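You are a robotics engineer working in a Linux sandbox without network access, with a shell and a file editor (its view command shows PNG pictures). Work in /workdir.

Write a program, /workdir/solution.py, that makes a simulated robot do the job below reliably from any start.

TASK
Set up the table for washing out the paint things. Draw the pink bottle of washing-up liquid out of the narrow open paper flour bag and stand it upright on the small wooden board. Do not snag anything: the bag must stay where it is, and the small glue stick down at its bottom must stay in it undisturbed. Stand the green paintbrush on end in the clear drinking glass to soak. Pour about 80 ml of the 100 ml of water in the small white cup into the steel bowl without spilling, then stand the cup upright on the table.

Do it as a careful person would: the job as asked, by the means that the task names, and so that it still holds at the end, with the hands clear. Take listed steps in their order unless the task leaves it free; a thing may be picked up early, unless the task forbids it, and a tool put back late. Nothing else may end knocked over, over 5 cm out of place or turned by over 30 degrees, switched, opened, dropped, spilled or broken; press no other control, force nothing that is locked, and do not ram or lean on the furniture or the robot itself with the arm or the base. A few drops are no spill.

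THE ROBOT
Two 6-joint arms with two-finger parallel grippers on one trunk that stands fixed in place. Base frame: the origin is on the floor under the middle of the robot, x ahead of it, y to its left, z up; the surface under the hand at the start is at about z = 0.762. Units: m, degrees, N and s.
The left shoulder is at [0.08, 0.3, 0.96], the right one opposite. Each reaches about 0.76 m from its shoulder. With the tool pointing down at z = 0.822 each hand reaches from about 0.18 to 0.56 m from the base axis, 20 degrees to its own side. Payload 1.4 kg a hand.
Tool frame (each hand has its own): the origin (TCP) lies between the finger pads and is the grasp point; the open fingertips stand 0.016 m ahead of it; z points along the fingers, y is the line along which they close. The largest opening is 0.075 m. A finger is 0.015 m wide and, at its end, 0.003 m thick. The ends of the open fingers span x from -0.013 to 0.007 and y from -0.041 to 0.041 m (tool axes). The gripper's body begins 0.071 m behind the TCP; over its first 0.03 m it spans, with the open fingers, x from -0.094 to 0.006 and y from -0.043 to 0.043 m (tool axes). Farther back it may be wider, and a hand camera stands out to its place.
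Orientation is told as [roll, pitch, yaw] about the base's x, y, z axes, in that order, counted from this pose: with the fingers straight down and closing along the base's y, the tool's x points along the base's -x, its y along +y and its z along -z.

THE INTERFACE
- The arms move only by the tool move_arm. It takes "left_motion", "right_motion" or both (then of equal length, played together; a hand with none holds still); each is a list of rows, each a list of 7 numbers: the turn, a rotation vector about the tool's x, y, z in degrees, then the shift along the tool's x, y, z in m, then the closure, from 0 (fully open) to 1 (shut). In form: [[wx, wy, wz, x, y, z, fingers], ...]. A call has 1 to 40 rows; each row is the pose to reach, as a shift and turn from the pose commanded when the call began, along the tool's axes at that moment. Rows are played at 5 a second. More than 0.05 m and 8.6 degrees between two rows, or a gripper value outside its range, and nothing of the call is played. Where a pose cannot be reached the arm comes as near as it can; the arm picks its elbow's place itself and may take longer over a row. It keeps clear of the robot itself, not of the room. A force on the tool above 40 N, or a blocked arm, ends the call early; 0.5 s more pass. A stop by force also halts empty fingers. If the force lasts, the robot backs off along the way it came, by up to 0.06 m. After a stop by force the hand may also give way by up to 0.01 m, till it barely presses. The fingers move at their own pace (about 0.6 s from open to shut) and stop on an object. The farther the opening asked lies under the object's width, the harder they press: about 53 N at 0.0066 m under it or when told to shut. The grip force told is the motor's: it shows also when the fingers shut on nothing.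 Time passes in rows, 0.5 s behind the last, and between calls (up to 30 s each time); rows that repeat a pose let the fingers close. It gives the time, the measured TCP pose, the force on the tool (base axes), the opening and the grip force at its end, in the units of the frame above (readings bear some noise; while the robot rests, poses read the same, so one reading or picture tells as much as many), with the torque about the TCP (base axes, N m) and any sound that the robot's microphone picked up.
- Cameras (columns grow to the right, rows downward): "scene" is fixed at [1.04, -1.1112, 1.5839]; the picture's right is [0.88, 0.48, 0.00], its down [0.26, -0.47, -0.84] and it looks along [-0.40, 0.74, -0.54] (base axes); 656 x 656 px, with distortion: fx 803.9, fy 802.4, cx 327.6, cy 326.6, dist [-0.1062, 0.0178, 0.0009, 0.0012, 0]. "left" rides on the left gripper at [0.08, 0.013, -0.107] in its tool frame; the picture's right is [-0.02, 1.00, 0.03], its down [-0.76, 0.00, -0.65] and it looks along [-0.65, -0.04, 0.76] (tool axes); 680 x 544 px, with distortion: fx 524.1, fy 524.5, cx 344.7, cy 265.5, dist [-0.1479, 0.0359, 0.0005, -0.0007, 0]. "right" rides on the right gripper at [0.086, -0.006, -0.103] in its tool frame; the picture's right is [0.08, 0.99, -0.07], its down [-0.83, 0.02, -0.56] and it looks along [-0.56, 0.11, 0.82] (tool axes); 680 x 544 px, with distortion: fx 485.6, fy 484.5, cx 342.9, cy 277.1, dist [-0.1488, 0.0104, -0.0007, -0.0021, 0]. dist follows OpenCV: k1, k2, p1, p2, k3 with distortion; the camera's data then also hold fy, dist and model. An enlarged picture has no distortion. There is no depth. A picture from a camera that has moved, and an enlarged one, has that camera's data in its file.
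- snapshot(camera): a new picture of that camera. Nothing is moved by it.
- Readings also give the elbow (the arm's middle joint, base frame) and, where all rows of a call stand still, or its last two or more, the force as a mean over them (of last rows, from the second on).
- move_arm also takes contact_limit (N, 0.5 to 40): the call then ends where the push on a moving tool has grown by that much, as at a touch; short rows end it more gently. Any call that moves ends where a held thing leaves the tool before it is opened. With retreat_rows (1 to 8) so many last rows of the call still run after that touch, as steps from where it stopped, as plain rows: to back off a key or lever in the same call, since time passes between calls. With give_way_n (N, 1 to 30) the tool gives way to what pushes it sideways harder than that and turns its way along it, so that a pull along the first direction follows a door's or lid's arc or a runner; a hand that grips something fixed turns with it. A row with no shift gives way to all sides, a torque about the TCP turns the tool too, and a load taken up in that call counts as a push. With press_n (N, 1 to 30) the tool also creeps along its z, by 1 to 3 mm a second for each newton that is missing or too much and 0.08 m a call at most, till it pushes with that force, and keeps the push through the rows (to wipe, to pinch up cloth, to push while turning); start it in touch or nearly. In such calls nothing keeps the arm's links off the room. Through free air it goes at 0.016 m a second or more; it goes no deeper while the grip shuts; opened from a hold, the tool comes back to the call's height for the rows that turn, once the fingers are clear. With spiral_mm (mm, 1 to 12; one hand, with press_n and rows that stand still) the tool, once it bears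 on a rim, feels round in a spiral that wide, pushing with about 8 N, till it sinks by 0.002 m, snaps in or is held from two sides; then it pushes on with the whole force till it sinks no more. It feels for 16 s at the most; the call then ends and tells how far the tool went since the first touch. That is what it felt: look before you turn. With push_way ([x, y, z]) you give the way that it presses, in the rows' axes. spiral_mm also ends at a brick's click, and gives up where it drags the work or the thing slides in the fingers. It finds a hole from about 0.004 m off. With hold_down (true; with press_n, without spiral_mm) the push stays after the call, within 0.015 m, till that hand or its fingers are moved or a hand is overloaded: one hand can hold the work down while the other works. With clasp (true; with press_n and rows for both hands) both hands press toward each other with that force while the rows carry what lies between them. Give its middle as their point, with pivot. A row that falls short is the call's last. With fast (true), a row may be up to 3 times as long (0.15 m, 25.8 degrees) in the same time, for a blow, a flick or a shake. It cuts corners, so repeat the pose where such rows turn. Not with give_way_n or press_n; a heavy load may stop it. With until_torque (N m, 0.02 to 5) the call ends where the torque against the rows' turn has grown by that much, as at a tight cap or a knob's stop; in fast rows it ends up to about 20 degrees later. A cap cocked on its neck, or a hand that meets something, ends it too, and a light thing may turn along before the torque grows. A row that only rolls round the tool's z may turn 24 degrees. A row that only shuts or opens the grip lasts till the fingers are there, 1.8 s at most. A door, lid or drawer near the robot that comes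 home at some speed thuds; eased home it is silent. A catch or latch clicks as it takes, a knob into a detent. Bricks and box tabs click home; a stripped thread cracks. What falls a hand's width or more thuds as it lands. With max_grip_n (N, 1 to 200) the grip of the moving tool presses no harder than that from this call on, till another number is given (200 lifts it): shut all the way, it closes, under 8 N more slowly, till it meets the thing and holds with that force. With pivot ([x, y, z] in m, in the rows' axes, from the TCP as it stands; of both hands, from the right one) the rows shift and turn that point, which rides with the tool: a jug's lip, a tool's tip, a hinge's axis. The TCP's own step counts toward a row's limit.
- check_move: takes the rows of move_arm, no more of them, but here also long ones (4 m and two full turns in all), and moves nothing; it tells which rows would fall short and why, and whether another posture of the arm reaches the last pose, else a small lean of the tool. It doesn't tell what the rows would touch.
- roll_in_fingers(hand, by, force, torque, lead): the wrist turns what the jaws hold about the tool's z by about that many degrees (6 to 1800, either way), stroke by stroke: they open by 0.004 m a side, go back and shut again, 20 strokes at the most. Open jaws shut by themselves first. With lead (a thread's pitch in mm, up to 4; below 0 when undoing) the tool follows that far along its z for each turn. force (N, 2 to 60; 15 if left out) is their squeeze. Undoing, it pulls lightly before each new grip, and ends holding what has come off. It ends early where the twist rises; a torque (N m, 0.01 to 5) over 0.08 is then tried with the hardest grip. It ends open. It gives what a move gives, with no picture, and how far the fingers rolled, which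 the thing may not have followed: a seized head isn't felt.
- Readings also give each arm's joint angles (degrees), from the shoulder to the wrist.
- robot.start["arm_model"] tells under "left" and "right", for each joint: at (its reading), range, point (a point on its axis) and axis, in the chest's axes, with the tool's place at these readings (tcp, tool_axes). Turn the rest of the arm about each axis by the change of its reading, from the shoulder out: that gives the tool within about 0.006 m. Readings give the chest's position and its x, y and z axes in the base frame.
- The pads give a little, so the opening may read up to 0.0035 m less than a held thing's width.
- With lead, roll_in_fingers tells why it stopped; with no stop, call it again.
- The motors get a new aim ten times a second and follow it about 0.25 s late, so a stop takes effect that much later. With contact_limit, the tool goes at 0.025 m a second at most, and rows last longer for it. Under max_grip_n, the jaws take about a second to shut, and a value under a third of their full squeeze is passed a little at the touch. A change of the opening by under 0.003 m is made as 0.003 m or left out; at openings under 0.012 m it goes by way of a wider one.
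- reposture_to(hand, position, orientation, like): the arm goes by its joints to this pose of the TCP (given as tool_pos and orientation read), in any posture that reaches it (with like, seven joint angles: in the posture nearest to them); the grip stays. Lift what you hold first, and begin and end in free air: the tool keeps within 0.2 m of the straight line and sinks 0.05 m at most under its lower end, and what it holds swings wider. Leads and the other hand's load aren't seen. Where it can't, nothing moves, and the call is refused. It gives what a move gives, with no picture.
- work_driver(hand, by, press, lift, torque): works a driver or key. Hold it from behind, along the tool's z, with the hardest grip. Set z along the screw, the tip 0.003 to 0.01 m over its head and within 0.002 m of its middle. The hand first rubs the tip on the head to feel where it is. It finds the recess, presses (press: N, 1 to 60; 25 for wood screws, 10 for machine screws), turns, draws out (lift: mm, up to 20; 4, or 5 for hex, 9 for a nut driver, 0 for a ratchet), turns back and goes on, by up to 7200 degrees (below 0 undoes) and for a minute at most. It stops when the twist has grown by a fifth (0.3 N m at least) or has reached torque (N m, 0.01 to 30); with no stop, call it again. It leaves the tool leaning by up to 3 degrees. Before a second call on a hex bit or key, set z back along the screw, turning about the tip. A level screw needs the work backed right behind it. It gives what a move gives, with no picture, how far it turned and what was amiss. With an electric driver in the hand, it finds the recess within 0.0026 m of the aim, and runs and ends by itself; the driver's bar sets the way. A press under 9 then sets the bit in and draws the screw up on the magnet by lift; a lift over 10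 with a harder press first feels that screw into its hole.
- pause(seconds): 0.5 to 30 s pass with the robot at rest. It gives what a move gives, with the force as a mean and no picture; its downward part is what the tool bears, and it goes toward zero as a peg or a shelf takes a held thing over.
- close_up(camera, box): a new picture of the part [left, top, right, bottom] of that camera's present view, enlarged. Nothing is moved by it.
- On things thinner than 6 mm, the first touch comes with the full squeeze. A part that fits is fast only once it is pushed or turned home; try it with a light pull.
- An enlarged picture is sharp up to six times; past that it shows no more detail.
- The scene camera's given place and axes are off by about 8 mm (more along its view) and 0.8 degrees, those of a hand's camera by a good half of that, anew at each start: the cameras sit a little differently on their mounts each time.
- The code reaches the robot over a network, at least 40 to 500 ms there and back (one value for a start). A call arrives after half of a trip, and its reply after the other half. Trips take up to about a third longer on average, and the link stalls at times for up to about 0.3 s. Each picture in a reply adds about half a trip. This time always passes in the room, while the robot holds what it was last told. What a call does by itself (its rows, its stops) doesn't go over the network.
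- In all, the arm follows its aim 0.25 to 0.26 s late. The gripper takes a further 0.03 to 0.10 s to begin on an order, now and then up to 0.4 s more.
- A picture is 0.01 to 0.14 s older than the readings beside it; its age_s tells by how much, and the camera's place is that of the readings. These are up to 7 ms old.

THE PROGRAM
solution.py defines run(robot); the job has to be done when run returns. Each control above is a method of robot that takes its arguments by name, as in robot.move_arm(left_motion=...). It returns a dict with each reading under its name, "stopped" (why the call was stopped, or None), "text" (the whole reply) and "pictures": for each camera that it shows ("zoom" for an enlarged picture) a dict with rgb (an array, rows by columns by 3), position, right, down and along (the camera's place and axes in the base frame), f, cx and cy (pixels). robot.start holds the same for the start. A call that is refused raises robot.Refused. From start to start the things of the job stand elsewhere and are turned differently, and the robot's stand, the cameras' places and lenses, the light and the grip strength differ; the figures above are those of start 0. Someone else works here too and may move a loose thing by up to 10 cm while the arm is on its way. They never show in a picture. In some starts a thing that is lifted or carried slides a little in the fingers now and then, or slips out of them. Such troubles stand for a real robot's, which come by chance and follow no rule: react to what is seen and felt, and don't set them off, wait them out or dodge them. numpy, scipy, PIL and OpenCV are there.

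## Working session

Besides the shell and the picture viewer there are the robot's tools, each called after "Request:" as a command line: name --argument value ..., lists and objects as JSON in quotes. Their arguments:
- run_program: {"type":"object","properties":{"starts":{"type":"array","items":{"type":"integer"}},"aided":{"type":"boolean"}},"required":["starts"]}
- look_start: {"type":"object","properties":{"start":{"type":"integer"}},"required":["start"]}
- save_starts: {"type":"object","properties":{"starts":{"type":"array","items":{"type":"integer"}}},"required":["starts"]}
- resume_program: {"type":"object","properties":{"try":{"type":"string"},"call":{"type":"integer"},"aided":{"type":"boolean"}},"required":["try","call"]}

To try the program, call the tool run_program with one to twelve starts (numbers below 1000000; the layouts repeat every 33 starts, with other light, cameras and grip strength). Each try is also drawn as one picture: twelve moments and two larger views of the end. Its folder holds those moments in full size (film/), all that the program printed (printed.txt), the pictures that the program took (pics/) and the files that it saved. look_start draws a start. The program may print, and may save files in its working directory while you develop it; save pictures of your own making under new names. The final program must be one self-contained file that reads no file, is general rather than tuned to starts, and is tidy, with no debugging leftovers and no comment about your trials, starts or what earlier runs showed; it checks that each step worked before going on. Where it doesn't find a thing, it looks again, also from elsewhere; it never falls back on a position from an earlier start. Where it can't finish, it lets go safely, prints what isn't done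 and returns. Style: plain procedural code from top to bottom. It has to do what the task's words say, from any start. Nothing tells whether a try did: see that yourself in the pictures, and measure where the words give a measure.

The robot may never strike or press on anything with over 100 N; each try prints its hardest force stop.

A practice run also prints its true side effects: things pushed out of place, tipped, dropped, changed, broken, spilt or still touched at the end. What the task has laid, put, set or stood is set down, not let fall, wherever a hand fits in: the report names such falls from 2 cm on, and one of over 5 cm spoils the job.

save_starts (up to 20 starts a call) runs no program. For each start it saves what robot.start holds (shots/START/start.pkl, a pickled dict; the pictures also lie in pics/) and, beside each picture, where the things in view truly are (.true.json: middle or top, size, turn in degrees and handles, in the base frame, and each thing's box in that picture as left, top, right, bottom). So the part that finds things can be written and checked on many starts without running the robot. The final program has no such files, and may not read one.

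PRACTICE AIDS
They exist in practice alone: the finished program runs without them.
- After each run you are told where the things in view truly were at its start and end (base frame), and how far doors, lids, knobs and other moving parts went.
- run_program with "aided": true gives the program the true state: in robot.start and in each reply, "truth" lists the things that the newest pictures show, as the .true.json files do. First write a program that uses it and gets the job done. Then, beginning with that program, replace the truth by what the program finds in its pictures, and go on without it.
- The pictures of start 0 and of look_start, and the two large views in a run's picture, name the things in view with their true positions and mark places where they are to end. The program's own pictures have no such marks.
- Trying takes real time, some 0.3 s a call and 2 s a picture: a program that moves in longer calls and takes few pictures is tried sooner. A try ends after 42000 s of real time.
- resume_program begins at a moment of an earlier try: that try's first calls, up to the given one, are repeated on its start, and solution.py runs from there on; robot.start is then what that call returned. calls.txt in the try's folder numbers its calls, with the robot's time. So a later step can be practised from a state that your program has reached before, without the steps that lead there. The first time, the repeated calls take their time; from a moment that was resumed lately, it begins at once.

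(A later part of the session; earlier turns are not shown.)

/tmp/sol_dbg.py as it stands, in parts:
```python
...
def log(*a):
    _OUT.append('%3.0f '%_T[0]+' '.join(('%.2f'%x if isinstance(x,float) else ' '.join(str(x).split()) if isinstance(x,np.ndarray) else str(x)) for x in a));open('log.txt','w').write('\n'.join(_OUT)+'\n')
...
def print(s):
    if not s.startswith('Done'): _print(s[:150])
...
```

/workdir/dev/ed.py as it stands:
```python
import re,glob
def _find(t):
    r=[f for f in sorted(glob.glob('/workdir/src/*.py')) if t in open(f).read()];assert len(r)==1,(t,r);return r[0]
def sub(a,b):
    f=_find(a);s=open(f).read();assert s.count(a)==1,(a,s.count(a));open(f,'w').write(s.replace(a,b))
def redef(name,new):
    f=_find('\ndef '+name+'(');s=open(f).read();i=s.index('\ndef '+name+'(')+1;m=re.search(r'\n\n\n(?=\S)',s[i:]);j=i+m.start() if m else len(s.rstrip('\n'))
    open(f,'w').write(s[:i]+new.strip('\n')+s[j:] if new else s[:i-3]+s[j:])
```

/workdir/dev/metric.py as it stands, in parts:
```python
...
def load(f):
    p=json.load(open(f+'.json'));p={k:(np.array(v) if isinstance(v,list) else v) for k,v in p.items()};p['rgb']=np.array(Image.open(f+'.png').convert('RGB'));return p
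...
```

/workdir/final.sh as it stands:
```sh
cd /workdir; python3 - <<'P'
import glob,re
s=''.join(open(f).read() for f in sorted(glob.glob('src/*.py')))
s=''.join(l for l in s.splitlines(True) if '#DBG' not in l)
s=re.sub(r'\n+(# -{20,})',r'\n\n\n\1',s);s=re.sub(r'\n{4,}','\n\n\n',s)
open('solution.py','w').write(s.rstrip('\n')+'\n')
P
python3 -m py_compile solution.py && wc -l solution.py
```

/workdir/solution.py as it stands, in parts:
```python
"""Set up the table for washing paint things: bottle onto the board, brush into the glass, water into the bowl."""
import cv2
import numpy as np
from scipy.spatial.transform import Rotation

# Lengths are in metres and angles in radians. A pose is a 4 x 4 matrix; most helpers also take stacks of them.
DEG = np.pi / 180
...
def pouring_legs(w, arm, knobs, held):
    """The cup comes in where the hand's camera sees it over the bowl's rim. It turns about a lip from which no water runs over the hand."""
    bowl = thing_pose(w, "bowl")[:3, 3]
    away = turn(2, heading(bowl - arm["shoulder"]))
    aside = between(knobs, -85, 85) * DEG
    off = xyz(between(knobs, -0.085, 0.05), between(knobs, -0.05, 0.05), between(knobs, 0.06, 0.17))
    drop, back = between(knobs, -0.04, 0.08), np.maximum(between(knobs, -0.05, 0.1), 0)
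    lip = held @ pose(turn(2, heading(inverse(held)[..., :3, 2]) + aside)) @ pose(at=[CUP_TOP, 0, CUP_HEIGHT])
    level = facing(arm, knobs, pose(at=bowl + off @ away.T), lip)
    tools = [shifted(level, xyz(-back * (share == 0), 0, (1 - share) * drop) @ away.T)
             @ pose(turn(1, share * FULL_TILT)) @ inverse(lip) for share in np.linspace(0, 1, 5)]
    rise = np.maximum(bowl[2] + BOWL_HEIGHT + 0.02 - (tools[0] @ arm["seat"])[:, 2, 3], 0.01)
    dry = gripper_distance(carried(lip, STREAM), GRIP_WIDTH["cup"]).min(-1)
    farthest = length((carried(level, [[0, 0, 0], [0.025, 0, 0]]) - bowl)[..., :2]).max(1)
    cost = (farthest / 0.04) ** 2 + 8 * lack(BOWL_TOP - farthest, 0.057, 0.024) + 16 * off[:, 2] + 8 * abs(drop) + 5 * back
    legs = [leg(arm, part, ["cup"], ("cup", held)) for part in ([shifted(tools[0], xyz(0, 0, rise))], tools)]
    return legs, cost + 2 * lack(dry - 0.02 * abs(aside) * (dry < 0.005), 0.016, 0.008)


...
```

Request:
run_program --starts '[1001,1004,1007,1010,1013,1016,1019,1022,1025,1028,1031,1035]'

```text
start 1001: the program ran to its end; ended at 413 s after 201 calls; force stops 0; side effects: none; picture: runs/033_start1001/film.png
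truly, at the start (base frame, m): washing-up liquid middle [0.608, 0.222, 0.875], turned -93.0 degrees; breakfast board middle [0.486, 0.351, 0.765], turned -10.0 degrees; paintbrush middle [0.436, 0.14, 0.766], turned -96.0 degrees; paint cup middle [0.336, -0.277, 0.789], turned -96.0 degrees; steel bowl middle [0.697, -0.2, 0.805], turned -148.0 degrees; bag of flour middle [0.607, 0.207, 0.853], turned -93.0 degrees; glass middle [0.601, 0.059, 0.807], turned 21.0 degrees
truly, at the end (base frame, m): washing-up liquid middle [0.488, 0.353, 0.884], turned -75.0 degrees; breakfast board middle [0.486, 0.351, 0.765], turned -10.0 degrees; paintbrush middle [0.629, 0.051, 0.859], turned 158.0 degrees; glass top [0.601, 0.059, 0.768], turned 21.0 degrees; paint cup middle [0.34, -0.277, 0.789], turned 145.0 degrees; steel bowl middle [0.697, -0.2, 0.805], turned -148.0 degrees; wall table top [1.588, 0.005, 0.759], turned -89.0 degrees; bag of flour middle [0.607, 0.207, 0.853], turned -93.0 degrees
About 18 ml are left in the cup.
Done: standing the bottle on the board.
Done: standing the brush in the glass.
Done: pouring the water into the bowl.

start 1004: the program ran to its end; ended at 391 s after 300 calls; force stops 0; side effects: none; picture: runs/033_start1004/film.png
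truly, at the start (base frame, m): washing-up liquid middle [0.513, 0.059, 0.868], turned -93.0 degrees; breakfast board middle [0.461, 0.287, 0.759], turned 77.0 degrees; paintbrush middle [0.393, -0.042, 0.759], turned 67.0 degrees; glass top [0.524, -0.093, 0.762], turned -169.0 degrees; paint cup middle [0.335, -0.27, 0.783], turned -133.0 degrees; steel bowl middle [0.593, -0.335, 0.799], turned 134.0 degrees; glass middle [0.524, -0.093, 0.801], turned -169.0 degrees; bag of flour middle [0.512, 0.044, 0.847], turned -93.0 degrees
truly, at the end (base frame, m): washing-up liquid middle [0.465, 0.286, 0.877], turned -63.0 degrees; breakfast board middle [0.461, 0.287, 0.759], turned 77.0 degrees; paintbrush middle [0.55, -0.106, 0.852], turned 162.0 degrees; glass top [0.524, -0.093, 0.762], turned -169.0 degrees; paint cup middle [0.422, -0.292, 0.783], turned -149.0 degrees; steel bowl middle [0.593, -0.335, 0.799], turned 134.0 degrees; wall table top [1.557, -0.069, 0.753], turned -89.0 degrees; bag of flour middle [0.512, 0.044, 0.847], turned -93.0 degrees; glass middle [0.524, -0.093, 0.801], turned -169.0 degrees
Trouble: the cup has slid down in the fingers.
About 17 ml are left in the cup.
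Done: standing the bottle on the board.
Done: standing the brush in the glass.
Done: pouring the water into the bowl.

start 1007: the program ran to its end; ended at 640 s after 358 calls; force stops 0; side effects: none; picture: runs/033_start1007/film.png
truly, at the start (base frame, m): washing-up liquid middle [0.647, 0.099, 0.869], turned -93.0 degrees; breakfast board middle [0.656, 0.336, 0.759], turned -165.0 degrees; paintbrush middle [0.438, -0.076, 0.76], turned -127.0 degrees; glass top [0.475, -0.41, 0.762], turned -17.0 degrees; paint cup middle [0.763, -0.006, 0.783], turned 94.0 degrees; steel bowl middle [0.754, -0.243, 0.799], turned -17.0 degrees; glass middle [0.475, -0.41, 0.801], turned -17.0 degrees; bag of flour middle [0.646, 0.084, 0.847], turned -93.0 degrees
truly, at the end (base frame, m): washing-up liquid middle [0.659, 0.337, 0.878], turned -71.0 degrees; breakfast board middle [0.656, 0.336, 0.759], turned -165.0 degrees; paintbrush middle [0.498, -0.392, 0.854], turned -134.0 degrees; glass top [0.475, -0.41, 0.762], turned -17.0 degrees; paint cup middle [0.661, -0.064, 0.783], turned 133.0 degrees; steel bowl middle [0.754, -0.243, 0.799], turned -17.0 degrees; wall table top [1.564, -0.02, 0.753], turned -89.0 degrees; glass middle [0.475, -0.41, 0.801], turned -17.0 degrees
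Trouble: the left arm was stopped (stopped in row 4 (left hand): the held thing left the tool; the commanded pose is now the measured one).
Trouble: the right arm was stopped (stopped in row 6 (right hand): the held thing left the tool; the commanded pose is now the measured one).
About 19 ml are left in the cup.
Done: standing the bottle on the board.
Done: standing the brush in the glass.
Done: pouring the water into the bowl.

start 1010: the program ran to its end; ended at 351 s after 228 calls; force stops 0; side effects: none; picture: runs/033_start1010/film.png
truly, at the start (base frame, m): washing-up liquid middle [0.639, 0.053, 0.871], turned -95.0 degrees; breakfast board middle [0.698, 0.234, 0.762], turned 51.0 degrees; paintbrush middle [0.428, -0.122, 0.762], turned -126.0 degrees; glass top [0.607, -0.083, 0.765], turned -162.0 degrees; paint cup middle [0.398, -0.452, 0.786], turned -85.0 degrees; steel bowl middle [0.719, -0.368, 0.802], turned 11.0 degrees; glass middle [0.607, -0.083, 0.804], turned -162.0 degrees; bag of flour middle [0.637, 0.038, 0.85], turned -95.0 degrees
truly, at the end (base frame, m): washing-up liquid middle [0.699, 0.233, 0.88], turned -76.0 degrees; breakfast board middle [0.698, 0.234, 0.762], turned 51.0 degrees; paintbrush middle [0.636, -0.082, 0.856], turned 172.0 degrees; glass top [0.607, -0.083, 0.765], turned -162.0 degrees; paint cup middle [0.401, -0.45, 0.786], turned -57.0 degrees; steel bowl middle [0.719, -0.368, 0.802], turned 11.0 degrees; wall table top [1.541, -0.103, 0.756], turned -91.0 degrees
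About 18 ml are left in the cup.
Done: standing the bottle on the board.
Done: standing the brush in the glass.
Done: pouring the water into the bowl.

start 1013: the program ran to its end; ended at 349 s after 226 calls; force stops 0; side effects: none; picture: runs/033_start1013/film.png
truly, at the start (base frame, m): washing-up liquid middle [0.609, -0.008, 0.872], turned -88.0 degrees; breakfast board middle [0.6, 0.129, 0.763], turned -71.0 degrees; paintbrush middle [0.496, -0.212, 0.763], turned 41.0 degrees; glass top [0.413, -0.422, 0.766], turned 74.0 degrees; paint cup middle [0.661, -0.183, 0.787], turned -55.0 degrees; steel bowl middle [0.669, -0.407, 0.803], turned 70.0 degrees; glass middle [0.413, -0.422, 0.805], turned 74.0 degrees; bag of flour middle [0.609, -0.023, 0.851], turned -88.0 degrees
truly, at the end (base frame, m): washing-up liquid middle [0.602, 0.131, 0.881], turned -79.0 degrees; breakfast board middle [0.6, 0.129, 0.763], turned -71.0 degrees; paintbrush middle [0.416, -0.45, 0.856], turned 93.0 degrees; glass top [0.413, -0.422, 0.766], turned 74.0 degrees; paint cup middle [0.661, -0.182, 0.787], turned -64.0 degrees; steel bowl middle [0.669, -0.407, 0.803], turned 70.0 degrees; wall table top [1.598, 0.06, 0.757], turned -85.0 degrees; glass middle [0.413, -0.422, 0.805], turned 74.0 degrees
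About 19 ml are left in the cup.
Done: standing the bottle on the board.
Done: standing the brush in the glass.
Done: pouring the water into the bowl.

start 1016: the program ran to its end; ended at 333 s after 211 calls; force stops 0; side effects: none; picture: runs/033_start1016/film.png
truly, at the start (base frame, m): washing-up liquid middle [0.69, 0.094, 0.87], turned -94.0 degrees; breakfast board middle [0.573, 0.297, 0.761], turned 87.0 degrees; paintbrush middle [0.44, 0.062, 0.761], turned -143.0 degrees; glass top [0.734, -0.071, 0.764], turned -95.0 degrees; paint cup middle [0.376, -0.353, 0.785], turned -136.0 degrees; steel bowl middle [0.677, -0.303, 0.801], turned 165.0 degrees; bag of flour middle [0.689, 0.079, 0.849], turned -94.0 degrees; glass middle [0.734, -0.071, 0.803], turned -95.0 degrees
truly, at the end (base frame, m): washing-up liquid middle [0.576, 0.297, 0.88], turned -77.0 degrees; breakfast board middle [0.573, 0.297, 0.761], turned 87.0 degrees; paintbrush middle [0.761, -0.075, 0.854], turned 173.0 degrees; glass top [0.734, -0.071, 0.764], turned -95.0 degrees; paint cup middle [0.377, -0.35, 0.785], turned -26.0 degrees; steel bowl middle [0.677, -0.303, 0.801], turned 165.0 degrees; wall table top [1.587, -0.04, 0.755], turned -90.0 degrees
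About 18 ml are left in the cup.
Done: standing the bottle on the board.
Done: standing the brush in the glass.
Done: pouring the water into the bowl.

start 1019: the program ran to its end; ended at 503 s after 329 calls; force stops 0; side effects: none; picture: runs/033_start1019/film.png
truly, at the start (base frame, m): washing-up liquid middle [0.635, 0.021, 0.884], turned -85.0 degrees; breakfast board middle [0.63, 0.195, 0.774], turned -84.0 degrees; paintbrush middle [0.452, -0.129, 0.775], turned 28.0 degrees; glass top [0.747, -0.056, 0.777], turned -61.0 degrees; paint cup middle [0.567, -0.435, 0.799], turned 19.0 degrees; steel bowl middle [0.831, -0.317, 0.815], turned 50.0 degrees; bag of flour middle [0.637, 0.006, 0.862], turned -85.0 degrees; glass middle [0.747, -0.056, 0.817], turned -61.0 degrees
truly, at the end (base frame, m): washing-up liquid middle [0.636, 0.192, 0.893], turned -69.0 degrees; breakfast board middle [0.63, 0.195, 0.774], turned -84.0 degrees; paintbrush middle [0.762, -0.084, 0.877], turned 121.0 degrees; glass top [0.747, -0.056, 0.777], turned -61.0 degrees; paint cup middle [0.57, -0.434, 0.799], turned 7.0 degrees; steel bowl middle [0.802, -0.323, 0.815], turned 41.0 degrees; wall table top [1.636, -0.057, 0.768], turned -81.0 degrees
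About 18 ml are left in the cup.
Done: standing the bottle on the board.
Done: standing the brush in the glass.
Done: pouring the water into the bowl.

start 1022: the program ran to its end; ended at 393 s after 214 calls; force stops 0; side effects: none; picture: runs/033_start1022/film.png
truly, at the start (base frame, m): washing-up liquid middle [0.586, 0.007, 0.88], turned -90.0 degrees; breakfast board middle [0.681, 0.267, 0.77], turned 60.0 degrees; paintbrush middle [0.356, -0.158, 0.771], turned 124.0 degrees; glass top [0.723, -0.065, 0.773], turned 121.0 degrees; paint cup middle [0.35, -0.525, 0.794], turned -109.0 degrees; steel bowl middle [0.697, -0.431, 0.81], turned 157.0 degrees; bag of flour middle [0.586, -0.008, 0.858], turned -90.0 degrees; glass middle [0.723, -0.065, 0.812], turned 121.0 degrees
truly, at the end (base frame, m): washing-up liquid middle [0.686, 0.267, 0.889], turned -60.0 degrees; breakfast board middle [0.681, 0.267, 0.77], turned 60.0 degrees; paintbrush middle [0.746, -0.048, 0.864], turned -142.0 degrees; glass top [0.723, -0.065, 0.773], turned 121.0 degrees; paint cup middle [0.351, -0.525, 0.794], turned -102.0 degrees; steel bowl middle [0.697, -0.431, 0.81], turned 157.0 degrees; wall table top [1.576, 0.006, 0.764], turned -86.0 degrees
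About 18 ml are left in the cup.
Done: standing the bottle on the board.
Done: standing the brush in the glass.
Done: pouring the water into the bowl.

start 1025: the program ran to its end; ended at 309 s after 222 calls; force stops 0; side effects: none; picture: runs/033_start1025/film.png
truly, at the start (base frame, m): washing-up liquid middle [0.526, 0.145, 0.874], turned -90.0 degrees; breakfast board middle [0.578, 0.301, 0.765], turned 111.0 degrees; paintbrush middle [0.449, 0.008, 0.765], turned 141.0 degrees; glass top [0.671, 0.029, 0.768], turned 31.0 degrees; paint cup middle [0.403, -0.367, 0.789], turned -49.0 degrees; steel bowl middle [0.645, -0.173, 0.805], turned -105.0 degrees; bag of flour middle [0.526, 0.13, 0.853], turned -90.0 degrees; glass middle [0.671, 0.029, 0.807], turned 31.0 degrees
truly, at the end (base frame, m): washing-up liquid middle [0.583, 0.301, 0.883], turned -72.0 degrees; breakfast board middle [0.578, 0.301, 0.765], turned 111.0 degrees; paintbrush middle [0.697, 0.044, 0.858], turned -146.0 degrees; glass top [0.671, 0.029, 0.768], turned 31.0 degrees; paint cup middle [0.403, -0.368, 0.789], turned -36.0 degrees; steel bowl middle [0.645, -0.173, 0.805], turned -105.0 degrees; wall table top [1.612, 0.073, 0.759], turned -86.0 degrees; bag of flour middle [0.526, 0.13, 0.853], turned -90.0 degrees
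About 19 ml are left in the cup.
Done: standing the bottle on the board.
Done: standing the brush in the glass.
Done: pouring the water into the bowl.

start 1028: the program ran to its end; ended at 365 s after 260 calls; force stops 0; side effects: none; picture: runs/033_start1028/film.png
truly, at the start (base frame, m): washing-up liquid middle [0.695, 0.078, 0.873], turned -95.0 degrees; breakfast board middle [0.77, 0.28, 0.764], turned -96.0 degrees; paintbrush middle [0.535, -0.094, 0.764], turned 113.0 degrees; glass top [0.503, -0.233, 0.767], turned -102.0 degrees; paint cup middle [0.815, -0.176, 0.788], turned -142.0 degrees; steel bowl middle [0.685, -0.394, 0.804], turned -8.0 degrees; glass middle [0.503, -0.233, 0.806], turned -102.0 degrees; bag of flour middle [0.693, 0.063, 0.852], turned -95.0 degrees
truly, at the end (base frame, m): washing-up liquid middle [0.773, 0.276, 0.882], turned -76.0 degrees; breakfast board middle [0.77, 0.28, 0.764], turned -96.0 degrees; paintbrush middle [0.515, -0.261, 0.857], turned 115.0 degrees; glass top [0.503, -0.233, 0.767], turned -102.0 degrees; paint cup middle [0.712, -0.169, 0.788], turned -125.0 degrees; steel bowl middle [0.685, -0.394, 0.804], turned -8.0 degrees; wall table top [1.476, -0.064, 0.758], turned -91.0 degrees; glass middle [0.503, -0.233, 0.806], turned -102.0 degrees
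About 19 ml are left in the cup.
Done: standing the bottle on the board.
Done: standing the brush in the glass.
Done: pouring the water into the bowl.

start 1031: the program ran to its end; ended at 294 s after 200 calls; force stops 0; side effects: none; picture: runs/033_start1031/film.png
truly, at the start (base frame, m): washing-up liquid middle [0.588, -0.012, 0.881], turned -88.0 degrees; breakfast board middle [0.511, 0.255, 0.771], turned 154.0 degrees; paintbrush middle [0.459, -0.119, 0.772], turned -51.0 degrees; paint cup middle [0.415, -0.343, 0.795], turned -97.0 degrees; steel bowl middle [0.638, -0.433, 0.811], turned -154.0 degrees; glass middle [0.624, -0.153, 0.813], turned -61.0 degrees; bag of flour middle [0.589, -0.027, 0.859], turned -88.0 degrees
truly, at the end (base frame, m): washing-up liquid middle [0.51, 0.258, 0.89], turned -67.0 degrees; breakfast board middle [0.511, 0.255, 0.771], turned 154.0 degrees; paintbrush middle [0.653, -0.148, 0.865], turned -163.0 degrees; glass top [0.624, -0.153, 0.774], turned -61.0 degrees; paint cup middle [0.417, -0.342, 0.795], turned -119.0 degrees; steel bowl middle [0.638, -0.433, 0.811], turned -154.0 degrees; wall table top [1.576, 0.067, 0.765], turned -85.0 degrees; glass middle [0.624, -0.153, 0.813], turned -61.0 degrees
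About 20 ml are left in the cup.
Done: standing the bottle on the board.
Done: standing the brush in the glass.
Done: pouring the water into the bowl.

start 1035: the program ran to its end; ended at 449 s after 243 calls; force stops 0; side effects: none; picture: runs/033_start1035/film.png
truly, at the start (base frame, m): washing-up liquid middle [0.502, -0.284, 0.88], turned -133.0 degrees; breakfast board middle [0.514, 0.002, 0.77], turned -135.0 degrees; paintbrush middle [0.267, -0.297, 0.771], turned 24.0 degrees; glass top [0.1, -0.636, 0.773], turned -59.0 degrees; paint cup middle [0.51, -0.472, 0.794], turned -154.0 degrees; steel bowl middle [0.284, -0.519, 0.81], turned -134.0 degrees; bag of flour middle [0.492, -0.295, 0.858], turned -133.0 degrees; glass middle [0.1, -0.636, 0.812], turned -59.0 degrees
truly, at the end (base frame, m): washing-up liquid middle [0.515, 0.002, 0.889], turned -102.0 degrees; breakfast board middle [0.514, 0.002, 0.77], turned -135.0 degrees; paintbrush middle [0.116, -0.661, 0.864], turned 116.0 degrees; glass top [0.1, -0.636, 0.773], turned -59.0 degrees; paint cup middle [0.51, -0.472, 0.794], turned -154.0 degrees; steel bowl middle [0.284, -0.519, 0.81], turned -134.0 degrees; wall table top [1.231, -1.065, 0.764], turned -129.0 degrees; bag of flour middle [0.492, -0.295, 0.858], turned -133.0 degrees
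About 24 ml are left in the cup.
Done: standing the bottle on the board.
Done: standing the brush in the glass.
Done: pouring the water into the bowl.
```

View /workdir/runs/033_start1019/film.png

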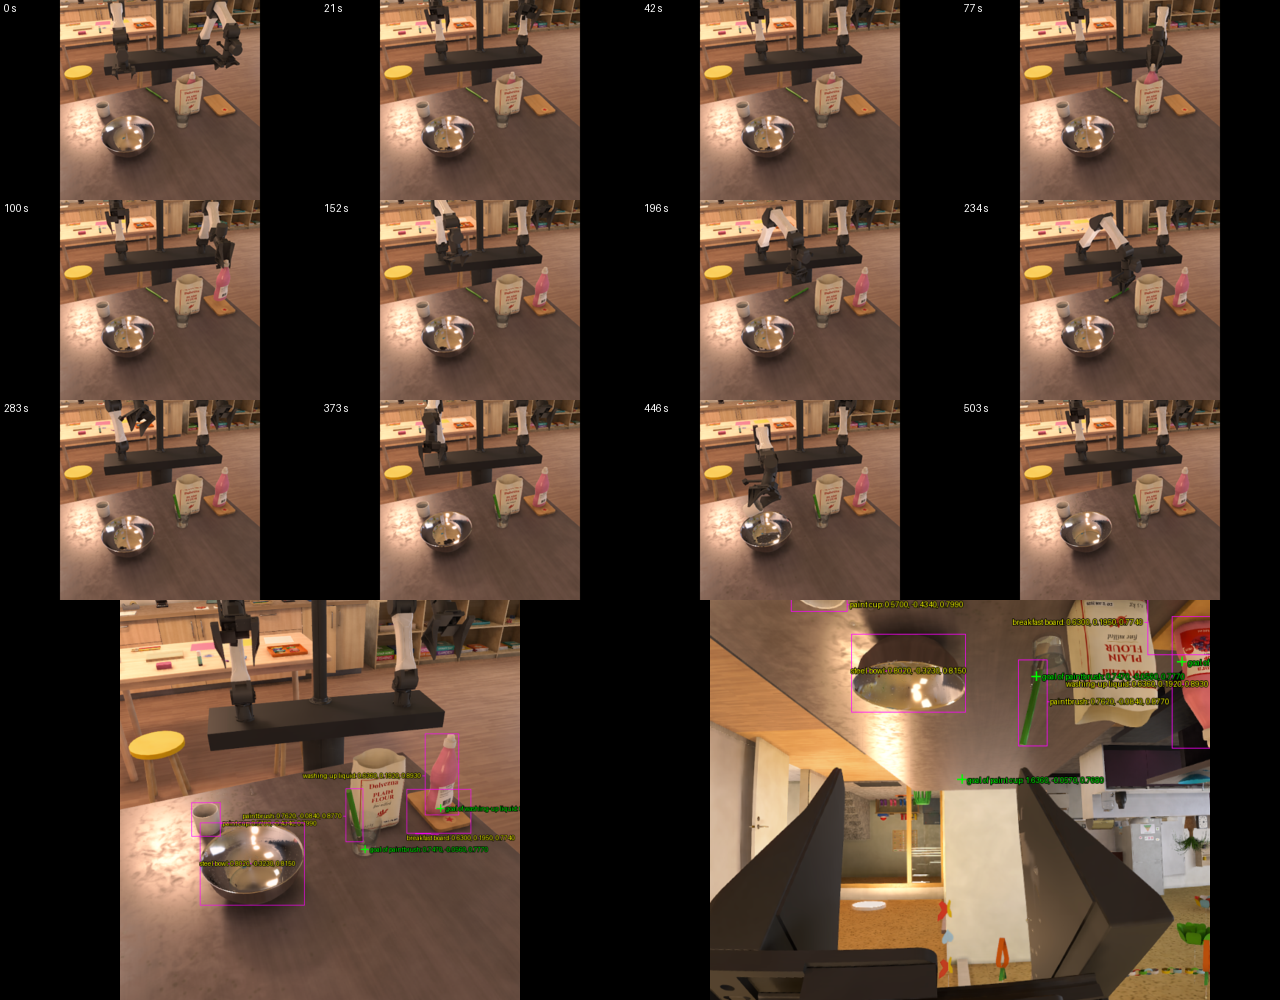

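```bash
cd /workdir && cp solution.py /tmp/solution_v1.py; ls runs/033_start1007 runs/033_start1007/film; cat runs/033_start1007/printed.txt; grep -n -i "left the tool" runs/033_start1007/calls.txt | cut -c1-200; head -5 runs/033_start1007/calls.txt | cut -c1-200; python3 - <<'E'
import pickle,glob,numpy as np
for f in sorted(glob.glob('runs/029*/log.pkl')+glob.glob('runs/032*/log.pkl')):
    P=pickle.load(open(f,'rb'))['pics'];T={}
    for p in P: T.update(p['truth'])
    b,g=T['brush'],T['glass'];print(f[5:17],'tilt',b['tilt'],'foot %.0f'%(1000*(b['foot_top_z'][0]-g['foot_top_z'][0])),'mid %.0f'%(1000*(b['centre'][2]-g['foot_top_z'][0])),'out %.0f'%(1000*np.hypot(*(np.array(b['centre'])-g['centre'])[:2])),[k for k in T if 'glue' in k],end=' || ')
E
```

```text
runs/033_start1007:
calls.txt
film
film.png
pics
printed.txt
solution.py

runs/033_start1007/film:
00_0s.png
01_31s.png
02_66s.png
03_102s.png
04_142s.png
05_197s.png
06_261s.png
07_338s.png
08_441s.png
09_512s.png
10_598s.png
11_640s.png
Trouble: the left arm was stopped (stopped in row 4 (left hand): the held thing left the tool; the commanded pose is now the measured one).
Trouble: the right arm was stopped (stopped in row 6 (right hand): the held thing left the tool; the commanded pose is now the measured one).
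About 19 ml are left in the cup.
Done: standing the bottle on the board.
Done: standing the brush in the glass.
Done: pouring the water into the bowl.
1 1.9 s move_arm
2 5.1 s move_arm
3 7.2 s move_arm
4 10.5 s move_arm
5 11.0 s snapshot
029_start198 tilt 61 foot 8 mid 100 out 28 [] || 029_start203 tilt 60 foot 8 mid 99 out 30 [] || 029_start206 tilt 60 foot 8 mid 99 out 30 [] || 029_start207 tilt 61 foot 8 mid 99 out 29 [] || 029_start210 tilt 61 foot 8 mid 100 out 29 [] || 029_start211 tilt 61 foot 8 mid 99 out 28 [] || 029_start215 tilt 62 foot 8 mid 101 out 29 [] || 029_start218 tilt 62 foot 8 mid 100 out 29 [] || 029_start219 tilt 60 foot 9 mid 100 out 29 [] || 029_start225 tilt 60 foot 8 mid 99 out 30 [] || 029_start227 tilt 90 foot 9 mid 102 out 30 [] || 029_start229 tilt 61 foot 8 mid 99 out 28 [] || 032_start204 tilt 60 foot 8 mid 99 out 28 [] || 032_start209 tilt 61 foot 8 mid 100 out 29 [] || 032_start214 tilt 60 foot 8 mid 100 out 30 [] || 032_start216 tilt 60 foot 8 mid 99 out 29 [] || 032_start217 tilt 78 foot 9 mid 109 out 32 [] || 032_start218 tilt 63 foot 8 mid 100 out 29 [] || 032_start220 tilt 62 foot 8 mid 101 out 29 [] || 032_start221 tilt 61 foot 8 mid 99 out 28 [] || 032_start222 tilt 61 foot 9 mid 100 out 28 [] || 032_start223 tilt 64 foot 9 mid 101 out 29 [] || 032_start224 tilt 61 foot 8 mid 99 out 29 [] || 032_start227 tilt 104 foot 9 mid 103 out 30 [] || 
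```

```bash
cd /workdir && cat > dev/lean.py <<'E'
import pickle,glob,numpy as np,re,sys
for f in sorted(glob.glob('/workdir/runs/%s*/log.pkl'%sys.argv[1])):
    P=pickle.load(open(f,'rb'))['pics'];T={};o=[];m=re.findall(r'(\d+) +leaning',open(f[:-3]+'txt').read())
    if not m: continue
    t0=float(m[-1]);last=None
    for p in P:
        T.update(p['truth'])
        if p['t']>=t0-1 and 'brush' in p['truth']:
            b,g=T['brush'],T['glass'];s='%d/%.0f/%.0f'%(b['tilt'],1000*(b['centre'][2]-g['foot_top_z'][0]),1000*np.hypot(*(np.array(b['centre'])-g['centre'])[:2]))
            if s[:-3]!=last: o.append('%.0fs:%s'%(p['t']-t0,s))
            last=s[:-3]
    print(f.split('start')[1][:-8],*o[:5],'...',o[-1])
E
python3 dev/lean.py 032
```

```text
204 0s:77/109/23 14s:60/99/28 ... 14s:60/99/28
209 -0s:78/110/24 12s:61/100/29 ... 12s:61/100/29
214 0s:78/109/26 10s:60/100/30 ... 10s:60/100/30
216 0s:77/109/25 12s:60/99/29 ... 12s:60/99/29
217 0s:84/110/25 13s:78/109/32 ... 13s:78/109/32
218 0s:77/108/24 11s:63/100/29 ... 11s:63/100/29
220 -0s:77/110/27 9s:62/101/29 ... 9s:62/101/29
221 -0s:76/108/26 13s:61/99/28 ... 13s:61/99/28
222 0s:77/110/26 10s:61/100/28 ... 10s:61/100/28
223 0s:84/110/22 12s:64/101/29 ... 12s:64/101/29
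224 0s:77/109/24 12s:61/99/29 ... 12s:61/99/29
227 -0s:96/110/24 13s:104/103/30 ... 13s:104/103/30
```

```bash
cd /workdir && python3 - <<'E'
exec(open('dev/ed.py').read())
sub('''    """The cup comes in where the hand's camera sees it over the bowl's rim. It turns about a lip from which no water runs over the hand."""''',
'''    """Ways to pour onto the bowl's flat bottom, where the water splashes least.

    The cup comes in where the hand's camera sees it over the bowl's rim, and turns about a lip that keeps the hand dry.
    """''')
sub('''"""Set up the table for washing paint things: bottle onto the board, brush into the glass, water into the bowl."""''',
'''"""Set up the table for washing paint things: bottle onto the board, brush into the glass, water into the bowl.

The things are found by fitting their outlines in the pictures, and the same sightings calibrate the cameras and arms.
Grips and routes are planned against that model of the table. Each grip and each result is checked by looking.
All that is known at run time is kept in one dict, w, which is handed from function to function.
"""''')
E
bash final.sh; awk 'length>130{print FNR": "$0}' solution.py; grep -n "#" solution.py | grep -v -- "-----" | cut -c1-150
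```

```text
2049 solution.py
11:# Lengths are in metres and angles in radians. A pose is a 4 x 4 matrix; most helpers also take stacks of them.
92:# The elbow is kept a little bent, for the arm wavers when it is stretched out.
97:# The motors' stiffness (N m a radian) and friction, and how the joints give and rattle beyond what the motors read.
190:# A thing's frame lies in the middle of its foot with z up; the brush's lies in its middle with x toward the bristles.
199:# Colour axes along which a thing stands out from what is behind it; ANY takes every kind of edge.
206:# The step in colour at which an edge counts half, for the things whose edges are faint.
302:# For each thing: its edges as seen from an eye, and the middle and radius of a ball that holds them.
468:# All that isn't known exactly (the cameras' seats, the joints' offsets, the table's height, the things' sizes and
469:# poses) is one vector of unknowns, w["x"]. Each sighting of a thing adds equations; all are solved together.
682:# Balls (x, y, z, radius) that cover the upper arm, the forearm and the wrist, by the number of the link's frame.
1289:# A way to do something follows from a row of numbers between 0 and 1, its knobs; the best row is bred from random ones.
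1290:# A way is made of legs: the tool poses that an arm passes, what it carries there and what it is meant to come close to.
1297:# Points that the water may pass, in the axes of the cup's lip, for several tilts and speeds.
```

Request:
run_program --starts '[1980,1981,1983,1984,1986,1987,1989,1990,1993,1995,1996,1998]'

```text
start 1980: the program ran to its end; ended at 470 s after 297 calls; force stops 0; side effects: none; picture: runs/034_start1980/film.png
truly, at the start (base frame, m): washing-up liquid middle [0.626, 0.025, 0.878], turned -85.0 degrees; breakfast board middle [0.724, 0.238, 0.768], turned -26.0 degrees; paintbrush middle [0.442, -0.113, 0.769], turned -154.0 degrees; glass top [0.419, -0.296, 0.771], turned 50.0 degrees; paint cup middle [0.652, -0.131, 0.792], turned -92.0 degrees; steel bowl middle [0.794, -0.268, 0.808], turned -100.0 degrees; glass middle [0.419, -0.296, 0.81], turned 50.0 degrees; bag of flour middle [0.628, 0.01, 0.856], turned -85.0 degrees
truly, at the end (base frame, m): washing-up liquid middle [0.726, 0.24, 0.887], turned -64.0 degrees; breakfast board middle [0.724, 0.238, 0.768], turned -26.0 degrees; paintbrush middle [0.447, -0.288, 0.862], turned -158.0 degrees; glass top [0.419, -0.296, 0.771], turned 50.0 degrees; paint cup middle [0.65, -0.123, 0.792], turned -87.0 degrees; steel bowl middle [0.745, -0.27, 0.808], turned -94.0 degrees; wall table top [1.603, 0.216, 0.762], turned -81.0 degrees; glass middle [0.419, -0.296, 0.81], turned 50.0 degrees
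Trouble: the brush can't be brought to its place in this grip.
About 19 ml are left in the cup.
Done: standing the bottle on the board.
Done: standing the brush in the glass.
Done: pouring the water into the bowl.

start 1981: the program ran to its end; ended at 381 s after 198 calls; force stops 0; side effects: none; picture: runs/034_start1981/film.png
truly, at the start (base frame, m): washing-up liquid middle [0.65, -0.477, 0.873], turned -132.0 degrees; breakfast board middle [0.642, -0.22, 0.764], turned 172.0 degrees; paintbrush middle [0.406, -0.374, 0.764], turned -82.0 degrees; glass top [0.145, -0.771, 0.767], turned -19.0 degrees; paint cup middle [0.581, -0.707, 0.788], turned -37.0 degrees; steel bowl middle [0.348, -0.827, 0.804], turned -26.0 degrees; glass middle [0.145, -0.771, 0.806], turned -19.0 degrees
truly, at the end (base frame, m): washing-up liquid middle [0.647, -0.22, 0.882], turned -106.0 degrees; breakfast board middle [0.642, -0.22, 0.764], turned 172.0 degrees; paintbrush middle [0.15, -0.798, 0.857], turned 103.0 degrees; glass top [0.145, -0.771, 0.767], turned -19.0 degrees; paint cup middle [0.579, -0.706, 0.788], turned -53.0 degrees; steel bowl middle [0.348, -0.827, 0.804], turned -26.0 degrees
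About 20 ml are left in the cup.
Done: standing the bottle on the board.
Done: standing the brush in the glass.
Done: pouring the water into the bowl.

start 1983: the program ran to its end; ended at 351 s after 204 calls; force stops 0; side effects: none; picture: runs/034_start1983/film.png
truly, at the start (base frame, m): washing-up liquid middle [0.596, -0.433, 0.868], turned -137.0 degrees; breakfast board middle [0.62, -0.215, 0.759], turned -156.0 degrees; paintbrush middle [0.409, -0.376, 0.759], turned 84.0 degrees; glass top [0.546, -0.568, 0.762], turned -75.0 degrees; paint cup middle [0.13, -0.603, 0.783], turned 152.0 degrees; steel bowl middle [0.312, -0.786, 0.799], turned 126.0 degrees; glass middle [0.546, -0.568, 0.801], turned -75.0 degrees; bag of flour middle [0.585, -0.443, 0.847], turned -137.0 degrees
truly, at the end (base frame, m): washing-up liquid middle [0.623, -0.213, 0.877], turned -116.0 degrees; breakfast board middle [0.62, -0.215, 0.759], turned -156.0 degrees; paintbrush middle [0.569, -0.586, 0.852], turned 145.0 degrees; glass top [0.546, -0.568, 0.762], turned -75.0 degrees; paint cup middle [0.131, -0.605, 0.783], turned 124.0 degrees; steel bowl middle [0.312, -0.786, 0.799], turned 126.0 degrees; wall table top [1.11, -1.088, 0.753], turned -133.0 degrees; bag of flour middle [0.585, -0.443, 0.847], turned -137.0 degrees
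About 18 ml are left in the cup.
Done: standing the bottle on the board.
Done: standing the brush in the glass.
Done: pouring the water into the bowl.

start 1984: the program ran to its end; ended at 277 s after 202 calls; force stops 0; side effects: none; picture: runs/034_start1984/film.png
truly, at the start (base frame, m): washing-up liquid middle [0.624, 0.035, 0.881], turned -90.0 degrees; breakfast board middle [0.667, 0.303, 0.772], turned 26.0 degrees; paintbrush middle [0.412, -0.149, 0.772], turned -30.0 degrees; glass top [0.583, -0.106, 0.775], turned 149.0 degrees; paint cup middle [0.4, -0.514, 0.796], turned 147.0 degrees; steel bowl middle [0.508, -0.33, 0.812], turned -5.0 degrees; glass middle [0.583, -0.106, 0.814], turned 149.0 degrees; bag of flour middle [0.624, 0.02, 0.86], turned -90.0 degrees
truly, at the end (base frame, m): washing-up liquid middle [0.671, 0.302, 0.89], turned -63.0 degrees; breakfast board middle [0.667, 0.303, 0.772], turned 26.0 degrees; paintbrush middle [0.61, -0.099, 0.865], turned -162.0 degrees; glass top [0.583, -0.106, 0.775], turned 149.0 degrees; paint cup middle [0.401, -0.516, 0.796], turned 134.0 degrees; steel bowl middle [0.508, -0.33, 0.812], turned -5.0 degrees; wall table top [1.614, 0.01, 0.766], turned -86.0 degrees; glass middle [0.583, -0.106, 0.814], turned 149.0 degrees
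About 19 ml are left in the cup.
Done: standing the bottle on the board.
Done: standing the brush in the glass.
Done: pouring the water into the bowl.

start 1986: the program ran to its end; ended at 341 s after 241 calls; force stops 0; side effects: none; picture: runs/034_start1986/film.png
truly, at the start (base frame, m): washing-up liquid middle [0.547, 0.151, 0.871], turned -87.0 degrees; breakfast board middle [0.577, 0.33, 0.762], turned 15.0 degrees; paintbrush middle [0.344, 0.04, 0.762], turned 17.0 degrees; glass top [0.356, -0.333, 0.765], turned -38.0 degrees; paint cup middle [0.687, -0.027, 0.786], turned -80.0 degrees; steel bowl middle [0.661, -0.271, 0.802], turned 29.0 degrees; glass middle [0.356, -0.333, 0.804], turned -38.0 degrees; bag of flour middle [0.548, 0.136, 0.85], turned -87.0 degrees
truly, at the end (base frame, m): washing-up liquid middle [0.582, 0.329, 0.88], turned -67.0 degrees; breakfast board middle [0.577, 0.33, 0.762], turned 15.0 degrees; paintbrush middle [0.37, -0.309, 0.855], turned -122.0 degrees; glass top [0.356, -0.333, 0.765], turned -38.0 degrees; paint cup middle [0.685, -0.025, 0.786], turned -80.0 degrees; steel bowl middle [0.661, -0.271, 0.802], turned 29.0 degrees; wall table top [1.541, 0.093, 0.756], turned -83.0 degrees; glass middle [0.356, -0.333, 0.804], turned -38.0 degrees; bag of flour middle [0.548, 0.136, 0.85], turned -87.0 degrees
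About 18 ml are left in the cup.
Done: standing the bottle on the board.
Done: standing the brush in the glass.
Done: pouring the water into the bowl.

start 1987: the program ran to its end; ended at 356 s after 219 calls; force stops 0; side effects: none; picture: runs/034_start1987/film.png
truly, at the start (base frame, m): washing-up liquid middle [0.604, 0.158, 0.873], turned -83.0 degrees; breakfast board middle [0.59, 0.369, 0.764], turned -72.0 degrees; paintbrush middle [0.423, -0.068, 0.764], turned -75.0 degrees; glass top [0.744, 0.013, 0.767], turned 8.0 degrees; paint cup middle [0.51, -0.279, 0.788], turned -87.0 degrees; steel bowl middle [0.721, -0.243, 0.804], turned 57.0 degrees; bag of flour middle [0.606, 0.143, 0.852], turned -83.0 degrees
truly, at the end (base frame, m): washing-up liquid middle [0.593, 0.368, 0.883], turned -60.0 degrees; breakfast board middle [0.59, 0.369, 0.764], turned -72.0 degrees; paintbrush middle [0.771, -0.001, 0.86], turned 141.0 degrees; glass top [0.744, 0.013, 0.767], turned 8.0 degrees; paint cup middle [0.513, -0.278, 0.788], turned -65.0 degrees; steel bowl middle [0.721, -0.243, 0.804], turned 57.0 degrees; wall table top [1.424, 0.179, 0.758], turned -79.0 degrees; bag of flour middle [0.606, 0.143, 0.852], turned -83.0 degrees
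About 22 ml are left in the cup.
Done: standing the bottle on the board.
Done: standing the brush in the glass.
Done: pouring the water into the bowl.

start 1989: the program ran to its end; ended at 471 s after 267 calls; force stops 0; side effects: none; picture: runs/034_start1989/film.png
truly, at the start (base frame, m): washing-up liquid middle [0.618, 0.275, 0.872], turned -87.0 degrees; breakfast board middle [0.615, 0.408, 0.763], turned -80.0 degrees; paintbrush middle [0.491, 0.113, 0.763], turned 29.0 degrees; glass top [0.396, -0.262, 0.766], turned 29.0 degrees; paint cup middle [0.654, 0.15, 0.787], turned -105.0 degrees; steel bowl middle [0.746, -0.103, 0.803], turned 37.0 degrees; glass middle [0.396, -0.262, 0.805], turned 29.0 degrees; bag of flour middle [0.619, 0.26, 0.851], turned -87.0 degrees
truly, at the end (base frame, m): washing-up liquid middle [0.617, 0.406, 0.881], turned -72.0 degrees; breakfast board middle [0.615, 0.408, 0.763], turned -80.0 degrees; paintbrush middle [0.403, -0.235, 0.856], turned -101.0 degrees; glass top [0.396, -0.262, 0.766], turned 29.0 degrees; paint cup middle [0.622, 0.127, 0.787], turned -83.0 degrees; steel bowl middle [0.746, -0.103, 0.803], turned 37.0 degrees; wall table top [1.616, 0.106, 0.757], turned -84.0 degrees; glass middle [0.396, -0.262, 0.805], turned 29.0 degrees; bag of flour middle [0.619, 0.26, 0.851], turned -87.0 degrees
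About 19 ml are left in the cup.
Done: standing the bottle on the board.
Done: standing the brush in the glass.
Done: pouring the water into the bowl.

start 1990: the program ran to its end; ended at 296 s after 215 calls; force stops 0; side effects: none; picture: runs/034_start1990/film.png
truly, at the start (base frame, m): washing-up liquid middle [0.616, 0.069, 0.87], turned -96.0 degrees; breakfast board middle [0.461, 0.277, 0.76], turned 117.0 degrees; paintbrush middle [0.448, 0.05, 0.761], turned -63.0 degrees; glass top [0.673, -0.102, 0.763], turned -89.0 degrees; paint cup middle [0.435, -0.303, 0.784], turned -141.0 degrees; steel bowl middle [0.653, -0.326, 0.8], turned -26.0 degrees; bag of flour middle [0.615, 0.054, 0.848], turned -96.0 degrees; glass middle [0.673, -0.102, 0.802], turned -89.0 degrees
truly, at the end (base frame, m): washing-up liquid middle [0.462, 0.279, 0.879], turned -63.0 degrees; breakfast board middle [0.461, 0.277, 0.76], turned 117.0 degrees; paintbrush middle [0.701, -0.093, 0.854], turned -158.0 degrees; glass top [0.673, -0.102, 0.763], turned -89.0 degrees; paint cup middle [0.438, -0.302, 0.784], turned -147.0 degrees; steel bowl middle [0.653, -0.326, 0.8], turned -26.0 degrees; wall table top [1.402, -0.085, 0.754], turned -92.0 degrees
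About 21 ml are left in the cup.
Done: standing the bottle on the board.
Done: standing the brush in the glass.
Done: pouring the water into the bowl.

start 1993: the program ran to its end; ended at 449 s after 334 calls; force stops 0; side effects: spilled 5 ml or g; something was spilt; picture: runs/034_start1993/film.png
truly, at the start (base frame, m): washing-up liquid middle [0.577, 0.167, 0.882], turned -44.0 degrees; breakfast board middle [0.452, 0.293, 0.772], turned 140.0 degrees; paintbrush middle [0.457, 0.035, 0.773], turned 89.0 degrees; glass top [0.762, 0.175, 0.775], turned -70.0 degrees; paint cup middle [0.789, -0.332, 0.796], turned 44.0 degrees; steel bowl middle [0.701, -0.078, 0.812], turned -49.0 degrees; bag of flour middle [0.587, 0.157, 0.86], turned -44.0 degrees; glass middle [0.762, 0.175, 0.814], turned -70.0 degrees
truly, at the end (base frame, m): washing-up liquid middle [0.455, 0.296, 0.891], turned -26.0 degrees; breakfast board middle [0.452, 0.293, 0.772], turned 140.0 degrees; paintbrush middle [0.777, 0.151, 0.866], turned 126.0 degrees; glass top [0.762, 0.175, 0.775], turned -70.0 degrees; paint cup middle [0.741, -0.251, 0.796], turned 79.0 degrees; steel bowl middle [0.701, -0.078, 0.812], turned -49.0 degrees; bag of flour middle [0.587, 0.157, 0.86], turned -44.0 degrees
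About 21 ml are left in the cup.
Done: standing the bottle on the board.
Done: standing the brush in the glass.
Done: pouring the water into the bowl.

start 1995: the program ran to its end; ended at 296 s after 220 calls; force stops 0; side effects: none; picture: runs/034_start1995/film.png
truly, at the start (base frame, m): washing-up liquid middle [0.576, -0.01, 0.877], turned -93.0 degrees; breakfast board middle [0.539, 0.202, 0.768], turned 86.0 degrees; paintbrush middle [0.4, -0.054, 0.768], turned -104.0 degrees; glass top [0.645, -0.201, 0.771], turned 94.0 degrees; paint cup middle [0.419, -0.347, 0.792], turned -143.0 degrees; steel bowl middle [0.659, -0.421, 0.808], turned 25.0 degrees; glass middle [0.645, -0.201, 0.81], turned 94.0 degrees; bag of flour middle [0.575, -0.025, 0.856], turned -93.0 degrees
truly, at the end (base frame, m): washing-up liquid middle [0.537, 0.205, 0.886], turned -76.0 degrees; breakfast board middle [0.539, 0.202, 0.768], turned 86.0 degrees; paintbrush middle [0.673, -0.197, 0.861], turned -174.0 degrees; glass top [0.645, -0.201, 0.771], turned 94.0 degrees; paint cup middle [0.419, -0.349, 0.792], turned -121.0 degrees; steel bowl middle [0.659, -0.421, 0.808], turned 25.0 degrees; wall table top [1.565, -0.048, 0.762], turned -89.0 degrees
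About 20 ml are left in the cup.
Done: standing the bottle on the board.
Done: standing the brush in the glass.
Done: pouring the water into the bowl.

start 1996: the program ran to its end; ended at 313 s after 232 calls; force stops 0; side effects: none; picture: runs/034_start1996/film.png
truly, at the start (base frame, m): washing-up liquid middle [0.639, 0.137, 0.876], turned -89.0 degrees; breakfast board middle [0.602, 0.41, 0.766], turned 98.0 degrees; paintbrush middle [0.561, -0.045, 0.767], turned 112.0 degrees; paint cup middle [0.678, -0.087, 0.79], turned -8.0 degrees; steel bowl middle [0.688, -0.307, 0.806], turned 80.0 degrees; glass middle [0.48, -0.254, 0.808], turned 42.0 degrees; bag of flour middle [0.64, 0.122, 0.854], turned -89.0 degrees
truly, at the end (base frame, m): washing-up liquid middle [0.605, 0.412, 0.885], turned -66.0 degrees; breakfast board middle [0.602, 0.41, 0.766], turned 98.0 degrees; paintbrush middle [0.51, -0.251, 0.86], turned -172.0 degrees; glass top [0.48, -0.254, 0.769], turned 42.0 degrees; paint cup middle [0.681, -0.085, 0.79], turned 2.0 degrees; steel bowl middle [0.688, -0.307, 0.806], turned 80.0 degrees; wall table top [1.588, 0.071, 0.76], turned -86.0 degrees; glass middle [0.48, -0.254, 0.808], turned 42.0 degrees
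About 19 ml are left in the cup.
Done: standing the bottle on the board.
Done: standing the brush in the glass.
Done: pouring the water into the bowl.

start 1998: the program ran to its end; ended at 368 s after 227 calls; force stops 0; side effects: none; picture: runs/034_start1998/film.png
truly, at the start (base frame, m): washing-up liquid middle [0.766, 0.041, 0.884], turned -139.0 degrees; breakfast board middle [0.785, 0.269, 0.775], turned -77.0 degrees; paintbrush middle [0.6, 0.13, 0.775], turned -68.0 degrees; glass top [0.394, -0.062, 0.778], turned 107.0 degrees; paint cup middle [0.702, -0.176, 0.799], turned -18.0 degrees; steel bowl middle [0.477, -0.267, 0.815], turned 18.0 degrees; glass middle [0.394, -0.062, 0.817], turned 107.0 degrees; bag of flour middle [0.754, 0.031, 0.863], turned -139.0 degrees
truly, at the end (base frame, m): washing-up liquid middle [0.789, 0.267, 0.893], turned -119.0 degrees; breakfast board middle [0.785, 0.269, 0.775], turned -77.0 degrees; paintbrush middle [0.385, -0.09, 0.868], turned 70.0 degrees; glass top [0.394, -0.062, 0.778], turned 107.0 degrees; paint cup middle [0.691, -0.168, 0.799], turned -10.0 degrees; steel bowl middle [0.477, -0.267, 0.815], turned 18.0 degrees; wall table top [1.324, -0.787, 0.769], turned -135.0 degrees; glass middle [0.394, -0.062, 0.817], turned 107.0 degrees
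About 19 ml are left in the cup.
Done: standing the bottle on the board.
Done: standing the brush in the glass.
Done: pouring the water into the bowl.
```

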